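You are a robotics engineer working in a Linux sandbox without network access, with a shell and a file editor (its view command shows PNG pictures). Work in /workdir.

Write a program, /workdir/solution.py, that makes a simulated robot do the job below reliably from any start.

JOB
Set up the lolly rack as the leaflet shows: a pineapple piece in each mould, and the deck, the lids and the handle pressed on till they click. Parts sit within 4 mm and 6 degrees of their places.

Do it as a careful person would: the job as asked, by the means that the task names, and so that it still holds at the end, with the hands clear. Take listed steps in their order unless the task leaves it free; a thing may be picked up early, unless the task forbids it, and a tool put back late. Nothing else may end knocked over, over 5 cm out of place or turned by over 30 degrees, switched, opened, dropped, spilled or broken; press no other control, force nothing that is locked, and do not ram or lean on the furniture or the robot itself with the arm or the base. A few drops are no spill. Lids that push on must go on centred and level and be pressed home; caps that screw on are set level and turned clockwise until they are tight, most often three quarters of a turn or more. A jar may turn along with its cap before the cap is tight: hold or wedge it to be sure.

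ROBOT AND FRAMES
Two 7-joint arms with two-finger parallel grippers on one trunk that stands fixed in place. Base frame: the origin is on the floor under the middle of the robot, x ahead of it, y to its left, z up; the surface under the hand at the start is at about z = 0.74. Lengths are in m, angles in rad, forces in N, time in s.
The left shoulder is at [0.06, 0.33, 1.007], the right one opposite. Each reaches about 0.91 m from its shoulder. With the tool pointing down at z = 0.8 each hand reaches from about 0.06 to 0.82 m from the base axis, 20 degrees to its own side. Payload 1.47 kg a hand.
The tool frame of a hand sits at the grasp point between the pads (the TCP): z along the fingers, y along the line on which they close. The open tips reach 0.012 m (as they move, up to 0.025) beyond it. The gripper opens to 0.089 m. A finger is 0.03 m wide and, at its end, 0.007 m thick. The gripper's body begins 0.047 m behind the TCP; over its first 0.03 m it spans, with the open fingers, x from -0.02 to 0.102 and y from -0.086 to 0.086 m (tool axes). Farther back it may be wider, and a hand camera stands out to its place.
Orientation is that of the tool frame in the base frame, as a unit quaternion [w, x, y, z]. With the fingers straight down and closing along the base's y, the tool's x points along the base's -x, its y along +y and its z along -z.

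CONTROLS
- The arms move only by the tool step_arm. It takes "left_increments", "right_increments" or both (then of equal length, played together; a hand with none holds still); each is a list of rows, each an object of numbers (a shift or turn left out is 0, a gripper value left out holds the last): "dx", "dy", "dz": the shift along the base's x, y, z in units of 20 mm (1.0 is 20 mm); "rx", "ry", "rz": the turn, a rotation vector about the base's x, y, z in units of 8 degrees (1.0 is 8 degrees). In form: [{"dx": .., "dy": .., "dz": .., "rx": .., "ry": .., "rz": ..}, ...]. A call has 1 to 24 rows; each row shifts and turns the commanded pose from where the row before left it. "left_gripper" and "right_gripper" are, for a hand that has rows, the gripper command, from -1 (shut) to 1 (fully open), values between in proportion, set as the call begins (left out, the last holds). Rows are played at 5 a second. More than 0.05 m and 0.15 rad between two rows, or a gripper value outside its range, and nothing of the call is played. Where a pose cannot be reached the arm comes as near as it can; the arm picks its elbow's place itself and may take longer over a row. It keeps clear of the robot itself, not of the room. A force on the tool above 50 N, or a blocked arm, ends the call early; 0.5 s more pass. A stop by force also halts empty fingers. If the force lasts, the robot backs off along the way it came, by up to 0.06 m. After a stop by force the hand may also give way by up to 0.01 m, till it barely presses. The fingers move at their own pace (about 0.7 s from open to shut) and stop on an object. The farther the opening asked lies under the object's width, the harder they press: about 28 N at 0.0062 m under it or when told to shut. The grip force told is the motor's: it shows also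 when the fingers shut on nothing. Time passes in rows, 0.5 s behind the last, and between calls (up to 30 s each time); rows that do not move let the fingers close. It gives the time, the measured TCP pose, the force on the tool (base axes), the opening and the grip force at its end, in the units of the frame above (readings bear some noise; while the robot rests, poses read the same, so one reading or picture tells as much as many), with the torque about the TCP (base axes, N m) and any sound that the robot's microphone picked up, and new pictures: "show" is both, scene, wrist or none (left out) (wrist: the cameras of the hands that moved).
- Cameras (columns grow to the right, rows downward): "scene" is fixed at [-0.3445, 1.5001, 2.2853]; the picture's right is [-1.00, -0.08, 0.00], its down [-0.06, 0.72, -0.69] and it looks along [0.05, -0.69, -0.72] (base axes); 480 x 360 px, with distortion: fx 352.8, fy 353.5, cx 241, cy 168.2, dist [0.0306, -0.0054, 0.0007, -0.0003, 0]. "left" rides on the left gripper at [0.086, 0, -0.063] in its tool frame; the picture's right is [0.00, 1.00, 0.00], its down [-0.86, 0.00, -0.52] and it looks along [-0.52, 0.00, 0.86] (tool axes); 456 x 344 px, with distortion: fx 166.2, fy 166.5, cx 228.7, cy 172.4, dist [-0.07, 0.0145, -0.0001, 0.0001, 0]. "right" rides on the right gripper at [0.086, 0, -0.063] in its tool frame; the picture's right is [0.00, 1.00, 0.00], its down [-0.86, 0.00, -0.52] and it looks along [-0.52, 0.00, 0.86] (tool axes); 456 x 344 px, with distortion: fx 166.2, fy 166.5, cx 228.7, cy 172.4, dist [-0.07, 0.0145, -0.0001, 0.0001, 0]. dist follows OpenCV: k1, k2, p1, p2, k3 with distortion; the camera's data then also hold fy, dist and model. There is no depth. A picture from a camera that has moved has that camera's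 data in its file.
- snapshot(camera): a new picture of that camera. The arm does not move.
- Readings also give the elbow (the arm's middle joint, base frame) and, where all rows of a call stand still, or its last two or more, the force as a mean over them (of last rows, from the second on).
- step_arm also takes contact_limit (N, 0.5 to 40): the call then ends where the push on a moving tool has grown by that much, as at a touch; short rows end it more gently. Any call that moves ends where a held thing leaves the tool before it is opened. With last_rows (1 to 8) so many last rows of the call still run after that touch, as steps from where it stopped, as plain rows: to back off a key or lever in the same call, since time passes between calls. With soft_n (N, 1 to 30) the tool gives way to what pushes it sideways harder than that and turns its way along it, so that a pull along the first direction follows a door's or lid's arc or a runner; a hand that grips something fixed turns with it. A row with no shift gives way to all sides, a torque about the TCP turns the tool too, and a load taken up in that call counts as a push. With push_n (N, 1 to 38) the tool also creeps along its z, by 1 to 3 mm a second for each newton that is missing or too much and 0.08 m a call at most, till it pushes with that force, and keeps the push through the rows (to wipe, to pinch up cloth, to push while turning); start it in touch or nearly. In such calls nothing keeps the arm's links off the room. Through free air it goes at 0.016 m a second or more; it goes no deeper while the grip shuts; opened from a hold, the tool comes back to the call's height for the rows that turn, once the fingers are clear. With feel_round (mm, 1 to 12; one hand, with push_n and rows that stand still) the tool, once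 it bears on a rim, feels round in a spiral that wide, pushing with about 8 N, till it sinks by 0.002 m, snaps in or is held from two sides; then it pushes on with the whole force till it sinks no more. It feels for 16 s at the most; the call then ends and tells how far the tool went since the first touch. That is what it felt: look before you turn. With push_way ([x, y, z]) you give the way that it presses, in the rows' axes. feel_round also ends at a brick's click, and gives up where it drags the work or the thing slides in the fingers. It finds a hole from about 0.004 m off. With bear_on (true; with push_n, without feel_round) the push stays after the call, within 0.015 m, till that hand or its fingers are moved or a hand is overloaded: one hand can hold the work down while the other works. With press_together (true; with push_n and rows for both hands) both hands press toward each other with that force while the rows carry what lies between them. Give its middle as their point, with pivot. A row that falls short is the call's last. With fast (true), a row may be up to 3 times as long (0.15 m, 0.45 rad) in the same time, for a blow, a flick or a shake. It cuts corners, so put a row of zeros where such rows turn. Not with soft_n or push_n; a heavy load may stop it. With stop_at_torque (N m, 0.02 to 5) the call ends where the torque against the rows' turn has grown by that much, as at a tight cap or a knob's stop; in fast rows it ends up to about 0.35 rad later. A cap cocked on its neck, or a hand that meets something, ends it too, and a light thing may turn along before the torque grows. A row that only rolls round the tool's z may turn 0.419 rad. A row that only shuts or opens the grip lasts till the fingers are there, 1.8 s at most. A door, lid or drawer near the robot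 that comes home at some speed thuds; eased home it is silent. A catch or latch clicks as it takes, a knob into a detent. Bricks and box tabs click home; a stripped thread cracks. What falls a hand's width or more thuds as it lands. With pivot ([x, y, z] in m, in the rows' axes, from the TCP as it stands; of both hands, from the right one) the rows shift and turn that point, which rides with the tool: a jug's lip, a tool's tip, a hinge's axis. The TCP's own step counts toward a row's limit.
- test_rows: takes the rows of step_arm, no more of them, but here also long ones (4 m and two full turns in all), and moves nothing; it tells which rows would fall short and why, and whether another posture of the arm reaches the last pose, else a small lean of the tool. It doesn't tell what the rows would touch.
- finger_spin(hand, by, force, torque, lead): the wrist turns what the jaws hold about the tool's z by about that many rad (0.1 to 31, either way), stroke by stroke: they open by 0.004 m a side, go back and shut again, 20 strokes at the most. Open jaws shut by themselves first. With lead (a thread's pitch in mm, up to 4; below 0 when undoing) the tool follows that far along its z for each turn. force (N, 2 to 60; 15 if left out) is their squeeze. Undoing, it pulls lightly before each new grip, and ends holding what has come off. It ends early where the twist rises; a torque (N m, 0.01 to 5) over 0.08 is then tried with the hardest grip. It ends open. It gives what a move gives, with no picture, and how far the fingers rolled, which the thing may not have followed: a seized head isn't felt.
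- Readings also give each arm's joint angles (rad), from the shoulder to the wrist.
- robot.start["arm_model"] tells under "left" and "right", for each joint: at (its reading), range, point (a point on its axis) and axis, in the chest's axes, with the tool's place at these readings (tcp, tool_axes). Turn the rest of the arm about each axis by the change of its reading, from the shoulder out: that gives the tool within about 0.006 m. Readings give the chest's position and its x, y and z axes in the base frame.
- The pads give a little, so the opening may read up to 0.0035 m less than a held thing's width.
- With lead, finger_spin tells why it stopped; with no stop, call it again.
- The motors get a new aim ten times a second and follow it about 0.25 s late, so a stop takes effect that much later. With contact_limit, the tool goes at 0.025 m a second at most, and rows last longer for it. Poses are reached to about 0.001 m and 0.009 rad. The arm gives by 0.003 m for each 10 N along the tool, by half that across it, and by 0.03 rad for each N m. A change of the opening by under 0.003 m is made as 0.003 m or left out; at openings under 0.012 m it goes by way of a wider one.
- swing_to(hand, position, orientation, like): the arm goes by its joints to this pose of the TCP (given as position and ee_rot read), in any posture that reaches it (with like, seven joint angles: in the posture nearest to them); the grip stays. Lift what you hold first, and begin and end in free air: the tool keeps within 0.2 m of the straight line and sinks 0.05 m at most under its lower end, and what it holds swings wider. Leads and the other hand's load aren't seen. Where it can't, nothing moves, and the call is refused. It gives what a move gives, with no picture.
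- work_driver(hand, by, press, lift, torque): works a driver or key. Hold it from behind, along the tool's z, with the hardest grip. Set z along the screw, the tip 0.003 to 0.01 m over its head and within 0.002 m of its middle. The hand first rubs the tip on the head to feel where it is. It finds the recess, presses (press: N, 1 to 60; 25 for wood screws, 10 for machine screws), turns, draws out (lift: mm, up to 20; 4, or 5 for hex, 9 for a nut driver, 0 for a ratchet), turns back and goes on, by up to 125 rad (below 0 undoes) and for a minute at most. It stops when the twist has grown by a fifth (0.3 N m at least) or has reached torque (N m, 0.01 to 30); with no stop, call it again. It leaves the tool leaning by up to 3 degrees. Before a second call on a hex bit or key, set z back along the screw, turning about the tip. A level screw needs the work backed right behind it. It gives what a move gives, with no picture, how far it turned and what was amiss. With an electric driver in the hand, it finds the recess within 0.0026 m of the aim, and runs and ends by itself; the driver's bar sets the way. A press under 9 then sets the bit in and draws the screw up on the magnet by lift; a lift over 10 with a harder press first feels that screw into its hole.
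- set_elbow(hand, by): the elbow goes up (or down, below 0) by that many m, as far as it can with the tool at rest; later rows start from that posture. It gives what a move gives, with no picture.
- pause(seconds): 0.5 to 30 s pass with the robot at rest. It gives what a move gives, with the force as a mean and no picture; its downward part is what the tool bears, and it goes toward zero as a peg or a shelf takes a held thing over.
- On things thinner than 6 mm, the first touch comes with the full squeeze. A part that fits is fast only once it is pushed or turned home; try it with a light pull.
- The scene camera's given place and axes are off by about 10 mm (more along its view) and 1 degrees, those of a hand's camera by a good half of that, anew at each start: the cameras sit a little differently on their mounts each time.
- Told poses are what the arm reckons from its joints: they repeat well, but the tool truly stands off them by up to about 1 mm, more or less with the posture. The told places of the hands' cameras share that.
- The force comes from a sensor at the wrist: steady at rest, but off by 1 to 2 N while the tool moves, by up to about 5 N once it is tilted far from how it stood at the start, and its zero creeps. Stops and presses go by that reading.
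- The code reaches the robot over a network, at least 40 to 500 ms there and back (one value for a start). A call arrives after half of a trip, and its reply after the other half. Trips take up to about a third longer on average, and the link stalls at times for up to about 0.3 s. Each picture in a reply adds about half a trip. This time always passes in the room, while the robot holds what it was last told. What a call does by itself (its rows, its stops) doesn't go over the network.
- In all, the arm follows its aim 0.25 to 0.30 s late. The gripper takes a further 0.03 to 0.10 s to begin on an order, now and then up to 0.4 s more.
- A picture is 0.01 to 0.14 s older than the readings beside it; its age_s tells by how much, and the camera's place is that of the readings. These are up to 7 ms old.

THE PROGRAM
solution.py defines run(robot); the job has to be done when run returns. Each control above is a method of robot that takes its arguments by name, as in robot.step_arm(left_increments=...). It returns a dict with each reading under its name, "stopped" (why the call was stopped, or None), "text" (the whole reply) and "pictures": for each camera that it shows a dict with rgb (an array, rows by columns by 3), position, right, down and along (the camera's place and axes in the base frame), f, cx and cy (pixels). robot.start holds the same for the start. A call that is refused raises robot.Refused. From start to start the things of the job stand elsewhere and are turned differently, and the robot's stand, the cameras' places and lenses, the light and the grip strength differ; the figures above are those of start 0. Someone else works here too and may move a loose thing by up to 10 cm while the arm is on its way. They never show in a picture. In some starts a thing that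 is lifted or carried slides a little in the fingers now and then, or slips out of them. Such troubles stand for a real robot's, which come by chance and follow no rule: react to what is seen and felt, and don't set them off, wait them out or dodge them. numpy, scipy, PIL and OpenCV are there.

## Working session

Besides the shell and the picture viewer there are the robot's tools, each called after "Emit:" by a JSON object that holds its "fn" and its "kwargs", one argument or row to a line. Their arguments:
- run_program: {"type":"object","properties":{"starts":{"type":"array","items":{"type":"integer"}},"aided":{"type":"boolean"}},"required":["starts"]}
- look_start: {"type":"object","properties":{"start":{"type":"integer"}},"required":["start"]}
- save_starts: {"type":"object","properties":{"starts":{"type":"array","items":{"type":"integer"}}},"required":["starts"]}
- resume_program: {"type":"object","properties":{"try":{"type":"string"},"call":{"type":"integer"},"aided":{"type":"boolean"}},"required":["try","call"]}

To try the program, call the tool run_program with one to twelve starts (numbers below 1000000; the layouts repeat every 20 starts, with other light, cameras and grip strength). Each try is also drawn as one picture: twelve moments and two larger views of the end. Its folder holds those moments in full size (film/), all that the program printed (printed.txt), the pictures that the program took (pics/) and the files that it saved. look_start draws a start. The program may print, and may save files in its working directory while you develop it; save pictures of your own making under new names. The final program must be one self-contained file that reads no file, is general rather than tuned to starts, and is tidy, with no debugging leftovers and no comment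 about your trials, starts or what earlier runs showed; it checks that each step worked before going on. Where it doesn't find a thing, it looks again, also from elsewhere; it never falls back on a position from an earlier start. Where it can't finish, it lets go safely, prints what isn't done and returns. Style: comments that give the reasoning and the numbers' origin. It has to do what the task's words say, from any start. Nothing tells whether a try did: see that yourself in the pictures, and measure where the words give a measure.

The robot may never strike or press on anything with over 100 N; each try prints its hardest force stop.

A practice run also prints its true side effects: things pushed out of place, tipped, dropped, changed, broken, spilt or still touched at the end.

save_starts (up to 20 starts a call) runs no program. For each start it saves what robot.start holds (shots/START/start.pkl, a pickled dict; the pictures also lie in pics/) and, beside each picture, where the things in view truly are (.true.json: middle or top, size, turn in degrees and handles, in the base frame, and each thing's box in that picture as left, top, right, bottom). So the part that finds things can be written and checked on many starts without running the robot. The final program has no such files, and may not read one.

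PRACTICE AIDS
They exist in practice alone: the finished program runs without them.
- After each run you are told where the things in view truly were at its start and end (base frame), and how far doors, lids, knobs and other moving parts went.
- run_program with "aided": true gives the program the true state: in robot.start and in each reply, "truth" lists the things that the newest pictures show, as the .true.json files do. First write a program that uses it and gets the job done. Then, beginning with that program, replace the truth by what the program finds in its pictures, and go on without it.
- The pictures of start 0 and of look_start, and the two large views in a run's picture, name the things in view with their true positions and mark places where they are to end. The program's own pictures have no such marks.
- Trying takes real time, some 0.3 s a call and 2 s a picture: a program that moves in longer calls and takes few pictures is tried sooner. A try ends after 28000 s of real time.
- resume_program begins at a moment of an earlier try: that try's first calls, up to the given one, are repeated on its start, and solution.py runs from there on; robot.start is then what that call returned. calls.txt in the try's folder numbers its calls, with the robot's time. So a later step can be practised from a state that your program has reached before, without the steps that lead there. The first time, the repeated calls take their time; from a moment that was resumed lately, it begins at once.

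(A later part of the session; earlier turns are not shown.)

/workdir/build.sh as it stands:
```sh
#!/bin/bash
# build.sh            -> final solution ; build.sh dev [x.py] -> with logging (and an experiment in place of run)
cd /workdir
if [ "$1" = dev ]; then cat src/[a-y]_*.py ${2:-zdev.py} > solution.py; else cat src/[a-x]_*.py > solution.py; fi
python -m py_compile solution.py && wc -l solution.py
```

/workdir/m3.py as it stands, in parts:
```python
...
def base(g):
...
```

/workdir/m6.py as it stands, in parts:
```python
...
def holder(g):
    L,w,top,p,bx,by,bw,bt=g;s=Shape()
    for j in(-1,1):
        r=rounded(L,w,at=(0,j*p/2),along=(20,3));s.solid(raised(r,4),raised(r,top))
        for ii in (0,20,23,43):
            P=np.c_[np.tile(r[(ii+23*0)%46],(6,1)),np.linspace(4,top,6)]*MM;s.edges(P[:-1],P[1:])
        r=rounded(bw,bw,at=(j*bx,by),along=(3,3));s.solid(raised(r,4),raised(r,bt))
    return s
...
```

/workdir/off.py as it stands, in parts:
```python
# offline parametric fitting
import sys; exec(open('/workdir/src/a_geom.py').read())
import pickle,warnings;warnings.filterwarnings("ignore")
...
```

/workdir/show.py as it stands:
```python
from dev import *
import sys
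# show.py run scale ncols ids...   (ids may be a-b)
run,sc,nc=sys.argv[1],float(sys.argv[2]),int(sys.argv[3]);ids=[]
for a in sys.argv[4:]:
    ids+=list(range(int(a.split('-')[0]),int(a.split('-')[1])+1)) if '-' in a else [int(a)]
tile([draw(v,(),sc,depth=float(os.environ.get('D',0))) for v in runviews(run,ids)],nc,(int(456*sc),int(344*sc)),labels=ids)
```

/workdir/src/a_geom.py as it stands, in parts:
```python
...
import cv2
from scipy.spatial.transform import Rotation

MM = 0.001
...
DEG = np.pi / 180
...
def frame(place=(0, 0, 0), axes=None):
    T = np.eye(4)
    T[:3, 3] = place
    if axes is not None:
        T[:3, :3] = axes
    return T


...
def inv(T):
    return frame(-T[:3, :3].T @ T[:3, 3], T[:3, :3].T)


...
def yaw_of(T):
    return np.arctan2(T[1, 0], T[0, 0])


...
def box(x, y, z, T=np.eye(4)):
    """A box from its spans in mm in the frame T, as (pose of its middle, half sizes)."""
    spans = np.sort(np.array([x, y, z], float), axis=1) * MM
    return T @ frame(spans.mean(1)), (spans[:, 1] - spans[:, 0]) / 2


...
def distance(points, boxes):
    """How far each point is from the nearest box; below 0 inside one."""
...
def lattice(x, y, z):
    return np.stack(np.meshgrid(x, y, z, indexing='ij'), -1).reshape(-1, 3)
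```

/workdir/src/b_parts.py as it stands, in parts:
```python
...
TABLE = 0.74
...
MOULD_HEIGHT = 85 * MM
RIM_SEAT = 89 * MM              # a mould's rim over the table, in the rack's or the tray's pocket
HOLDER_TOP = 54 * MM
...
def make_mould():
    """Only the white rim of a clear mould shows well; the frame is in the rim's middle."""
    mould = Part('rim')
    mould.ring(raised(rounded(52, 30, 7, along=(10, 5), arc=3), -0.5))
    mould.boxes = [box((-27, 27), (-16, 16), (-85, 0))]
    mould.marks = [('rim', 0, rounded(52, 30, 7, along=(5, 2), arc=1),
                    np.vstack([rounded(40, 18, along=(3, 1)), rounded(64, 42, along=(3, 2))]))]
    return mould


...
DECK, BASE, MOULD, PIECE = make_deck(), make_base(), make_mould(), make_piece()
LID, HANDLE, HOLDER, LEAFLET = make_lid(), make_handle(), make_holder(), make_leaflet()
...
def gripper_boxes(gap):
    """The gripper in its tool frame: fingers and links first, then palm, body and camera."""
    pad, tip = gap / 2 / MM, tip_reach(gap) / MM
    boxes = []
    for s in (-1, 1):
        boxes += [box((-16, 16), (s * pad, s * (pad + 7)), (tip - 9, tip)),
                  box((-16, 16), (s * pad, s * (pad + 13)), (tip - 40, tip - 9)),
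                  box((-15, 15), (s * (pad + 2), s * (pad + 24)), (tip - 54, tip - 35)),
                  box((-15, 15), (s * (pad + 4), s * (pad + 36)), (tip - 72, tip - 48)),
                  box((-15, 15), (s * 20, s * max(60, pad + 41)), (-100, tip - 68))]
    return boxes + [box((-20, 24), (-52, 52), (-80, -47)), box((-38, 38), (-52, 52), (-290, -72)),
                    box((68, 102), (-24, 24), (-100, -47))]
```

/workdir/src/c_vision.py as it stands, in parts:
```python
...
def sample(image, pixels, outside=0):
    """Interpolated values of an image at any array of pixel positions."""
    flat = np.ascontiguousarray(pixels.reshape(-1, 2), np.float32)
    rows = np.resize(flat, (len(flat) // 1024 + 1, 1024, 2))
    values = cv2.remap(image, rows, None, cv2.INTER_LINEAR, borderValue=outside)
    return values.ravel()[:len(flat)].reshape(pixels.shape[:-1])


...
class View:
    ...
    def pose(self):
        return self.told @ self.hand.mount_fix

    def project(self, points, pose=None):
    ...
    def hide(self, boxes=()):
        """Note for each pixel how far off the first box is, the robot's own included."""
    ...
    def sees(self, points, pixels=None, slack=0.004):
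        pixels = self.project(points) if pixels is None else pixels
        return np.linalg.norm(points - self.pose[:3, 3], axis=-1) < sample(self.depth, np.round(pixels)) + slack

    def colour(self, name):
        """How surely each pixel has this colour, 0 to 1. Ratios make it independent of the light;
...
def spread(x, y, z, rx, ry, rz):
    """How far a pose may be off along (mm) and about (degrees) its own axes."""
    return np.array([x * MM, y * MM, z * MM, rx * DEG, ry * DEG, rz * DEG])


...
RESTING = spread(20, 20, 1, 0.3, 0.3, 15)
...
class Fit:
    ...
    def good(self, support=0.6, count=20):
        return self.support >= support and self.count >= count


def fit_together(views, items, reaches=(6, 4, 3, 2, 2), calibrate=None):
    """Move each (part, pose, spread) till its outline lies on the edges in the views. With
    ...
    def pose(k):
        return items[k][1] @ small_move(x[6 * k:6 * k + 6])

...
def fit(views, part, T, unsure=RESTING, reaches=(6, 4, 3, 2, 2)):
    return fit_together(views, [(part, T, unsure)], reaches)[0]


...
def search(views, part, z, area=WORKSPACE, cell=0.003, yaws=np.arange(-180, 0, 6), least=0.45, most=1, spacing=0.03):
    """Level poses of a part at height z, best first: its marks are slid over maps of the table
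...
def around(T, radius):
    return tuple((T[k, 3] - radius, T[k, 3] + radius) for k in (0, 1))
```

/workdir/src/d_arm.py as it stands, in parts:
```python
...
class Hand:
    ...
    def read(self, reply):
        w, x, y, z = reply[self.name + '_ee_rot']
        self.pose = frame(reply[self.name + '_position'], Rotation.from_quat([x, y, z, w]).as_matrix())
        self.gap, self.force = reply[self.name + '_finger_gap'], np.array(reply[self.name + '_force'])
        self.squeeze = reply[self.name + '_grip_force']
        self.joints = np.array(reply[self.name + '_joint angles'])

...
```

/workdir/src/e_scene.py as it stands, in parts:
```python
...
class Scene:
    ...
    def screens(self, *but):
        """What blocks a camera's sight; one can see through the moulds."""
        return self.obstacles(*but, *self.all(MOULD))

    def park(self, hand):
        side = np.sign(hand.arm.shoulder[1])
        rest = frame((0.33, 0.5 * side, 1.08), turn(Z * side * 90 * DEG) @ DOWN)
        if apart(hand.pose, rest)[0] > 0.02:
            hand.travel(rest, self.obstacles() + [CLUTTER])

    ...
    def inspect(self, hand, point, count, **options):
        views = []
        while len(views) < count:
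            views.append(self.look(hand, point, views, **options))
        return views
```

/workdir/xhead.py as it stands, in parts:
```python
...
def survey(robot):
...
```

Emit:
{"fn": "resume_program", "kwargs": {
  "try": "009_start14",
  "call": 46
}}

```text
start 14: the program ran to its end; ended at 91 s after 8 calls; force stops 0; side effects: none; picture: runs/011_start14/film.png
truly, at the start (base frame, m): lolly rack base middle [0.636, 0.217, 0.772], turned -91.0 degrees; tall lolly mould middle [0.738, 0.582, 0.786], turned -90.0 degrees; pineapple piece middle [0.471, 0.255, 0.752], turned -88.0 degrees; tall lolly mould middle [0.738, 0.5, 0.786], turned -90.0 degrees; pineapple piece middle [0.473, 0.193, 0.752], turned 98.0 degrees; tall lolly mould middle [0.738, 0.418, 0.786], turned -90.0 degrees; pineapple piece middle [0.476, 0.138, 0.752], turned -97.0 degrees; tall lolly mould middle [0.678, 0.582, 0.786], turned -90.0 degrees; pineapple piece middle [0.513, 0.258, 0.752], turned 99.0 degrees; tall lolly mould middle [0.678, 0.5, 0.786], turned -90.0 degrees; pineapple piece middle [0.515, 0.194, 0.752], turned -89.0 degrees; tall lolly mould middle [0.899, 0.521, 0.782], turned -82.0 degrees; pineapple piece middle [0.518, 0.139, 0.752], turned 87.0 degrees; rack deck middle [0.58, 0.5, 0.754], turned -90.0 degrees; stick lid middle [0.676, 0.007, 0.792], turned -89.0 degrees; stick lid middle [0.767, -0.06, 0.764], turned -59.0 degrees
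truly, at the end (base frame, m): lolly rack base middle [0.633, 0.216, 0.772], turned -91.0 degrees; tall lolly mould middle [0.738, 0.582, 0.786], turned -90.0 degrees; pineapple piece middle [0.471, 0.255, 0.752], turned -88.0 degrees; tall lolly mould middle [0.738, 0.5, 0.786], turned -90.0 degrees; pineapple piece middle [0.473, 0.193, 0.752], turned 98.0 degrees; tall lolly mould middle [0.738, 0.418, 0.786], turned -90.0 degrees; pineapple piece middle [0.476, 0.138, 0.752], turned -97.0 degrees; tall lolly mould middle [0.678, 0.582, 0.786], turned -90.0 degrees; pineapple piece middle [0.513, 0.258, 0.752], turned 99.0 degrees; tall lolly mould middle [0.678, 0.5, 0.786], turned -90.0 degrees; pineapple piece middle [0.515, 0.194, 0.752], turned -89.0 degrees; tall lolly mould middle [0.899, 0.521, 0.782], turned -82.0 degrees; pineapple piece middle [0.518, 0.139, 0.752], turned 87.0 degrees; rack deck middle [0.633, 0.216, 0.806], turned -91.0 degrees; stick lid middle [0.767, -0.06, 0.764], turned -59.0 degrees; stick lid middle [0.611, -0.065, 0.792], turned -179.0 degrees
start None [0.6263, 0.219, 0.8808] [-0.008, 0.71, 0.704, -0.011] [0.3, 0.0, -0.2] 0.0304 None 78.0 [0.291, 0.459, -0.12, 1.677, 0.072, 1.033, 1.707]
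push None [0.6292, 0.2189, 0.8224] [-0.002, 0.712, 0.702, -0.002] [-0.2, 1.7, 17.2] 0.034 None 81.6 [0.293, 0.538, -0.119, 1.742, 0.08, 0.873, 1.696]
zero None [0.6294, 0.2188, 0.8232] [-0.004, 0.711, 0.703, -0.004] [-0.9, 1.5, 19.2] 0.0284 None 83.0 [0.293, 0.541, -0.119, 1.731, 0.082, 0.887, 1.698]
zero None [0.6294, 0.2188, 0.8232] [-0.004, 0.711, 0.703, -0.004] [-1.0, 1.6, 19.2] 0.0284 None 84.3 [0.293, 0.541, -0.119, 1.731, 0.082, 0.887, 1.698]
open None [0.6294, 0.2188, 0.8232] [-0.004, 0.711, 0.703, -0.004] [-0.8, 1.7, 19.2] 0.0284 None 85.2 [0.293, 0.541, -0.119, 1.731, 0.082, 0.887, 1.698]
up stopped in row 3 (left hand): the held thing left the tool; the commanded pose is now the measured one [0.6232, 0.2186, 0.8292] [-0.008, 0.711, 0.703, -0.008] [0.3, -0.1, 0.2] 0.0304 None 86.3 [0.297, 0.52, -0.119, 1.744, 0.08, 0.906, 1.702]
up None [0.6233, 0.2185, 0.8495] [-0.008, 0.711, 0.703, -0.008] [0.5, -0.1, 0.0] 0.0304 None 87.8 [0.298, 0.489, -0.122, 1.728, 0.077, 0.951, 1.705]
up None [0.6231, 0.2187, 0.8692] [-0.008, 0.711, 0.703, -0.008] [0.2, -0.5, -0.8] 0.0304 None 89.3 [0.3, 0.463, -0.126, 1.709, 0.072, 0.997, 1.709]
up None [0.6233, 0.2185, 0.8892] [-0.008, 0.711, 0.703, -0.008] [0.6, -0.4, -0.5] 0.0304 None 90.8 [0.302, 0.44, -0.129, 1.682, 0.068, 1.045, 1.71]
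ght_grip_force: 0.0
right_joint angles: [0.159, -0.648, -0.506, 2.201, -0.293, 1.525, -1.819]
right_elbow: [-0.0739, -0.3769, 1.2679]
left joints allow a turn about the tool's z of: [5.411, -1.396]
chest position: [-0.0001, -0.0, 1.007]
chest axes: [[1.0, 0.0, 0.0], [0.0, 1.0, 0.0], [0.0, 0.0, 1.0]]
```

```bash
cd /workdir
cat > solution.py <<'E'
def run(robot):
    def p(t, r): print(t, r['stopped'], r['left_position'], r['left_ee_rot'], r['left_force'], r['left_finger_gap'], r.get('heard'), r['clock'])
    p('push', robot.step_arm(left_increments=[{}]*12, push_n=38, soft_n=2))
    p('unload', robot.step_arm(left_increments=[{}]*10, push_n=1, soft_n=1))
    p('open', robot.step_arm(left_increments=[{}], left_gripper=-0.32))
    for k in range(2):
        r = robot.step_arm(left_increments=[dict(dz=.5)]*2+[{}]*2); p('up', r)
E
```

```text
(no output)
```

Emit:
{"fn": "resume_program", "kwargs": {
  "try": "009_start14",
  "call": 43
}}

```text
start 14: the program ran to its end; ended at 80 s after 5 calls; force stops 0; side effects: none; picture: runs/012_start14/film.png
truly, at the start (base frame, m): lolly rack base middle [0.636, 0.217, 0.772], turned -91.0 degrees; tall lolly mould middle [0.738, 0.582, 0.786], turned -90.0 degrees; pineapple piece middle [0.471, 0.255, 0.752], turned -88.0 degrees; tall lolly mould middle [0.738, 0.5, 0.786], turned -90.0 degrees; pineapple piece middle [0.473, 0.193, 0.752], turned 98.0 degrees; tall lolly mould middle [0.738, 0.418, 0.786], turned -90.0 degrees; pineapple piece middle [0.476, 0.138, 0.752], turned -97.0 degrees; tall lolly mould middle [0.678, 0.582, 0.786], turned -90.0 degrees; pineapple piece middle [0.513, 0.258, 0.752], turned 99.0 degrees; tall lolly mould middle [0.678, 0.5, 0.786], turned -90.0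 degrees; pineapple piece middle [0.515, 0.194, 0.752], turned -89.0 degrees; tall lolly mould middle [0.899, 0.521, 0.782], turned -82.0 degrees; pineapple piece middle [0.518, 0.139, 0.752], turned 87.0 degrees; rack deck middle [0.58, 0.5, 0.754], turned -90.0 degrees; stick lid middle [0.676, 0.007, 0.792], turned -89.0 degrees; stick lid middle [0.767, -0.06, 0.764], turned -59.0 degrees
truly, at the end (base frame, m): lolly rack base middle [0.631, 0.217, 0.772], turned -90.0 degrees; tall lolly mould middle [0.738, 0.582, 0.786], turned -90.0 degrees; pineapple piece middle [0.471, 0.255, 0.752], turned -88.0 degrees; tall lolly mould middle [0.738, 0.5, 0.786], turned -90.0 degrees; pineapple piece middle [0.473, 0.193, 0.752], turned 98.0 degrees; tall lolly mould middle [0.738, 0.418, 0.786], turned -90.0 degrees; pineapple piece middle [0.476, 0.138, 0.752], turned -97.0 degrees; tall lolly mould middle [0.678, 0.582, 0.786], turned -90.0 degrees; pineapple piece middle [0.513, 0.258, 0.752], turned 99.0 degrees; tall lolly mould middle [0.678, 0.5, 0.786], turned -90.0 degrees; pineapple piece middle [0.515, 0.194, 0.752], turned -89.0 degrees; tall lolly mould middle [0.899, 0.521, 0.782], turned -82.0 degrees; pineapple piece middle [0.518, 0.139, 0.752], turned 87.0 degrees; rack deck middle [0.631, 0.217, 0.806], turned -90.0 degrees; stick lid middle [0.767, -0.06, 0.764], turned -59.0 degrees; stick lid middle [0.611, -0.065, 0.792], turned -179.0 degrees
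push None [0.6367, 0.2173, 0.8315] [0.005, 0.71, 0.704, 0.001] [-1.3, 0.7, 35.1] 0.008 snap 73.6
unload None [0.6316, 0.218, 0.8312] [-0.001, 0.708, 0.706, 0.0] [-0.3, -0.6, 0.8] 0.008 None 76.2
open None [0.6316, 0.218, 0.8312] [-0.001, 0.708, 0.706, 0.0] [0.2, -0.5, 0.0] 0.0304 None 77.3
up None [0.6314, 0.2184, 0.8511] [-0.001, 0.708, 0.706, 0.0] [0.0, -0.4, -0.4] 0.0304 None 78.8
up None [0.632, 0.2181, 0.8709] [-0.001, 0.708, 0.706, 0.0] [0.4, -0.6, -0.5] 0.0304 None 80.3
```

```bash
cd /workdir
python - <<'E'
s=open('src/b_parts.py').read()
s=s.replace("RIM_SEAT = 89 * MM              # a mould's rim over the table, in the rack's or the tray's pocket","RIM_SEAT = 91 * MM              # a mould's rim over the table when it stands in the rack")
s=s.replace("along=(10, 5), arc=3), -0.5))","along=(10, 5), arc=3), -1.5))")
s=s.replace("box((-20, 24), (-52, 52), (-80, -47))","box((-20, 27), (-54, 54), (-80, -47))")
open('src/b_parts.py','w').write(s)
s=open('src/c_vision.py').read()
s+='''

def hull(views, colour, low, high, cell, grow=0):
    """Which cells of a block of space have the colour in every view that sees them, two at least."""
    spans = [np.arange(a, b, cell) for a, b in zip(low, high)]
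    points = lattice(*spans)
    alive, count = np.arange(len(points)), np.zeros(len(points), int)
    for view in views:
        pixels = view.project(points[alive])
        share = cv2.dilate(view.colour(colour), np.ones((2 * grow + 1,) * 2, np.uint8))
        seen = view.sees(points[alive], pixels, slack=0)
        count[alive] += seen
        alive = alive[~seen | (sample(share, pixels) > 0.3)]
    filled = np.zeros(len(points), bool)
    filled[alive] = count[alive] >= max(2, len(views) // 3)
    return filled.reshape([len(span) for span in spans])


def clumps(views, colour, area, known=(), least=12, top=0.1):
    """The middles of the lumps of a colour that the known boxes do not account for, largest first."""
    low, cell = np.array([area[0][0], area[1][0], TABLE + 0.004]), 0.005
    filled = hull(views, colour, low, (area[0][1], area[1][1], TABLE + top), cell, grow=1)
    cells = np.argwhere(filled)
    filled[tuple(cells[distance(low + cells * cell, known) < 0.012].T)] = False
    labels, count = ndimage.label(ndimage.binary_dilation(filled))
    groups = sorted((np.argwhere(filled & (labels == k + 1)) for k in range(count)), key=len, reverse=True)
    return [low + cell * group.mean(0) for group in groups if len(group) >= least]
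'''
open('src/c_vision.py','w').write(s)
s=open('src/a_geom.py').read()
s=s.replace("from scipy.spatial","from scipy import ndimage\nfrom scipy.spatial")
open('src/a_geom.py','w').write(s)
E
cat xhead.py > x3.py; cat >> x3.py <<'E'

def work(robot):
    t0 = _time.time()
    s = survey(robot); L, R = s.left, s.right
    V = list(_LOG['views'])
    for v in V: v.hide(s.screens(s.leaflet))
    old = s.leaflet.pose
    s.leaflet.pose = search(V, LEAFLET, TABLE, around(old, .06), cell=.003, yaws=yaw_of(old) / DEG + np.arange(-14, 15, 2), least=.1)[0]
    log('leaflet', pp(old), pp(s.leaflet.pose))
    s.park(L)
    V = s.inspect(R, s.base.pose[:3, 3] + .02 * Z, 5, near=0.22, but=[s.base, s.holder], turned=2)
    for reaches in ((14, 10, 6, 4), (3, 2, 2)):
        f = fit_together(V, [(BASE, s.base.pose, spread(1, 1, 1, .2, .2, .3))], reaches, calibrate=R)
        for v in V: v.hide(s.screens(s.base, s.holder))
    log('calR', p6(R.mount_fix), [(pp(x.pose), round(x.support, 2), x.count) for x in f])
    _LOG['tag'] = 'holder'
    W = s.inspect(R, s.holder.pose[:3, 3] + .02 * Z, 5, near=0.27, but=[s.holder])
    f = fit(W, HOLDER, s.holder.pose, RESTING, (10, 6, 4, 3, 2)); log('holder', pp(s.holder.pose), pp(f.pose), f.support, f.count)
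    s.holder.pose = f.pose
    f = fit(W, HANDLE, s.holder.pose @ frame((0, .125, .004)), spread(3, 3, 3, 3, 1, 1), (6, 4, 3, 2)); log('handle', p6(inv(s.holder.pose) @ f.pose), f.support, f.count)
    s.handle = s.add(HANDLE, f.pose)
    for v in W: v.hide(s.screens())
    for x in (-82, 0, 82):
        for y in (-45, 45):
            f = fit(W, LID, s.holder.pose @ frame((x * MM, y * MM, .06)), spread(2, 2, 2, 3, 3, 4), (4, 3, 2))
            log('slot', x, y, p6(inv(s.holder.pose) @ f.pose), round(f.support, 2), f.count)
            if f.good(.55): s.add(LID, f.pose)
    C = clumps(W, 'green', around(s.holder.pose, .33), [b for l in s.all(LID) for b in l.boxes])
    log('clumps', [c.round(3) for c in C])
    for k, c in enumerate(C[:5]):
        _LOG['tag'] = 'clump%d' % k
        s.inspect(R, c, 4, near=.19)
    _LOG['notes'] = dict(things=[([n for n in ('LEAFLET', 'DECK', 'BASE', 'HOLDER', 'HANDLE', 'LID') if globals()[n] is t.part][0], t.pose) for t in s.things], clumps=C)
    log('time', _time.time() - t0, _time.process_time())
E
./build.sh dev x3.py
```

```text
1106 solution.py
```

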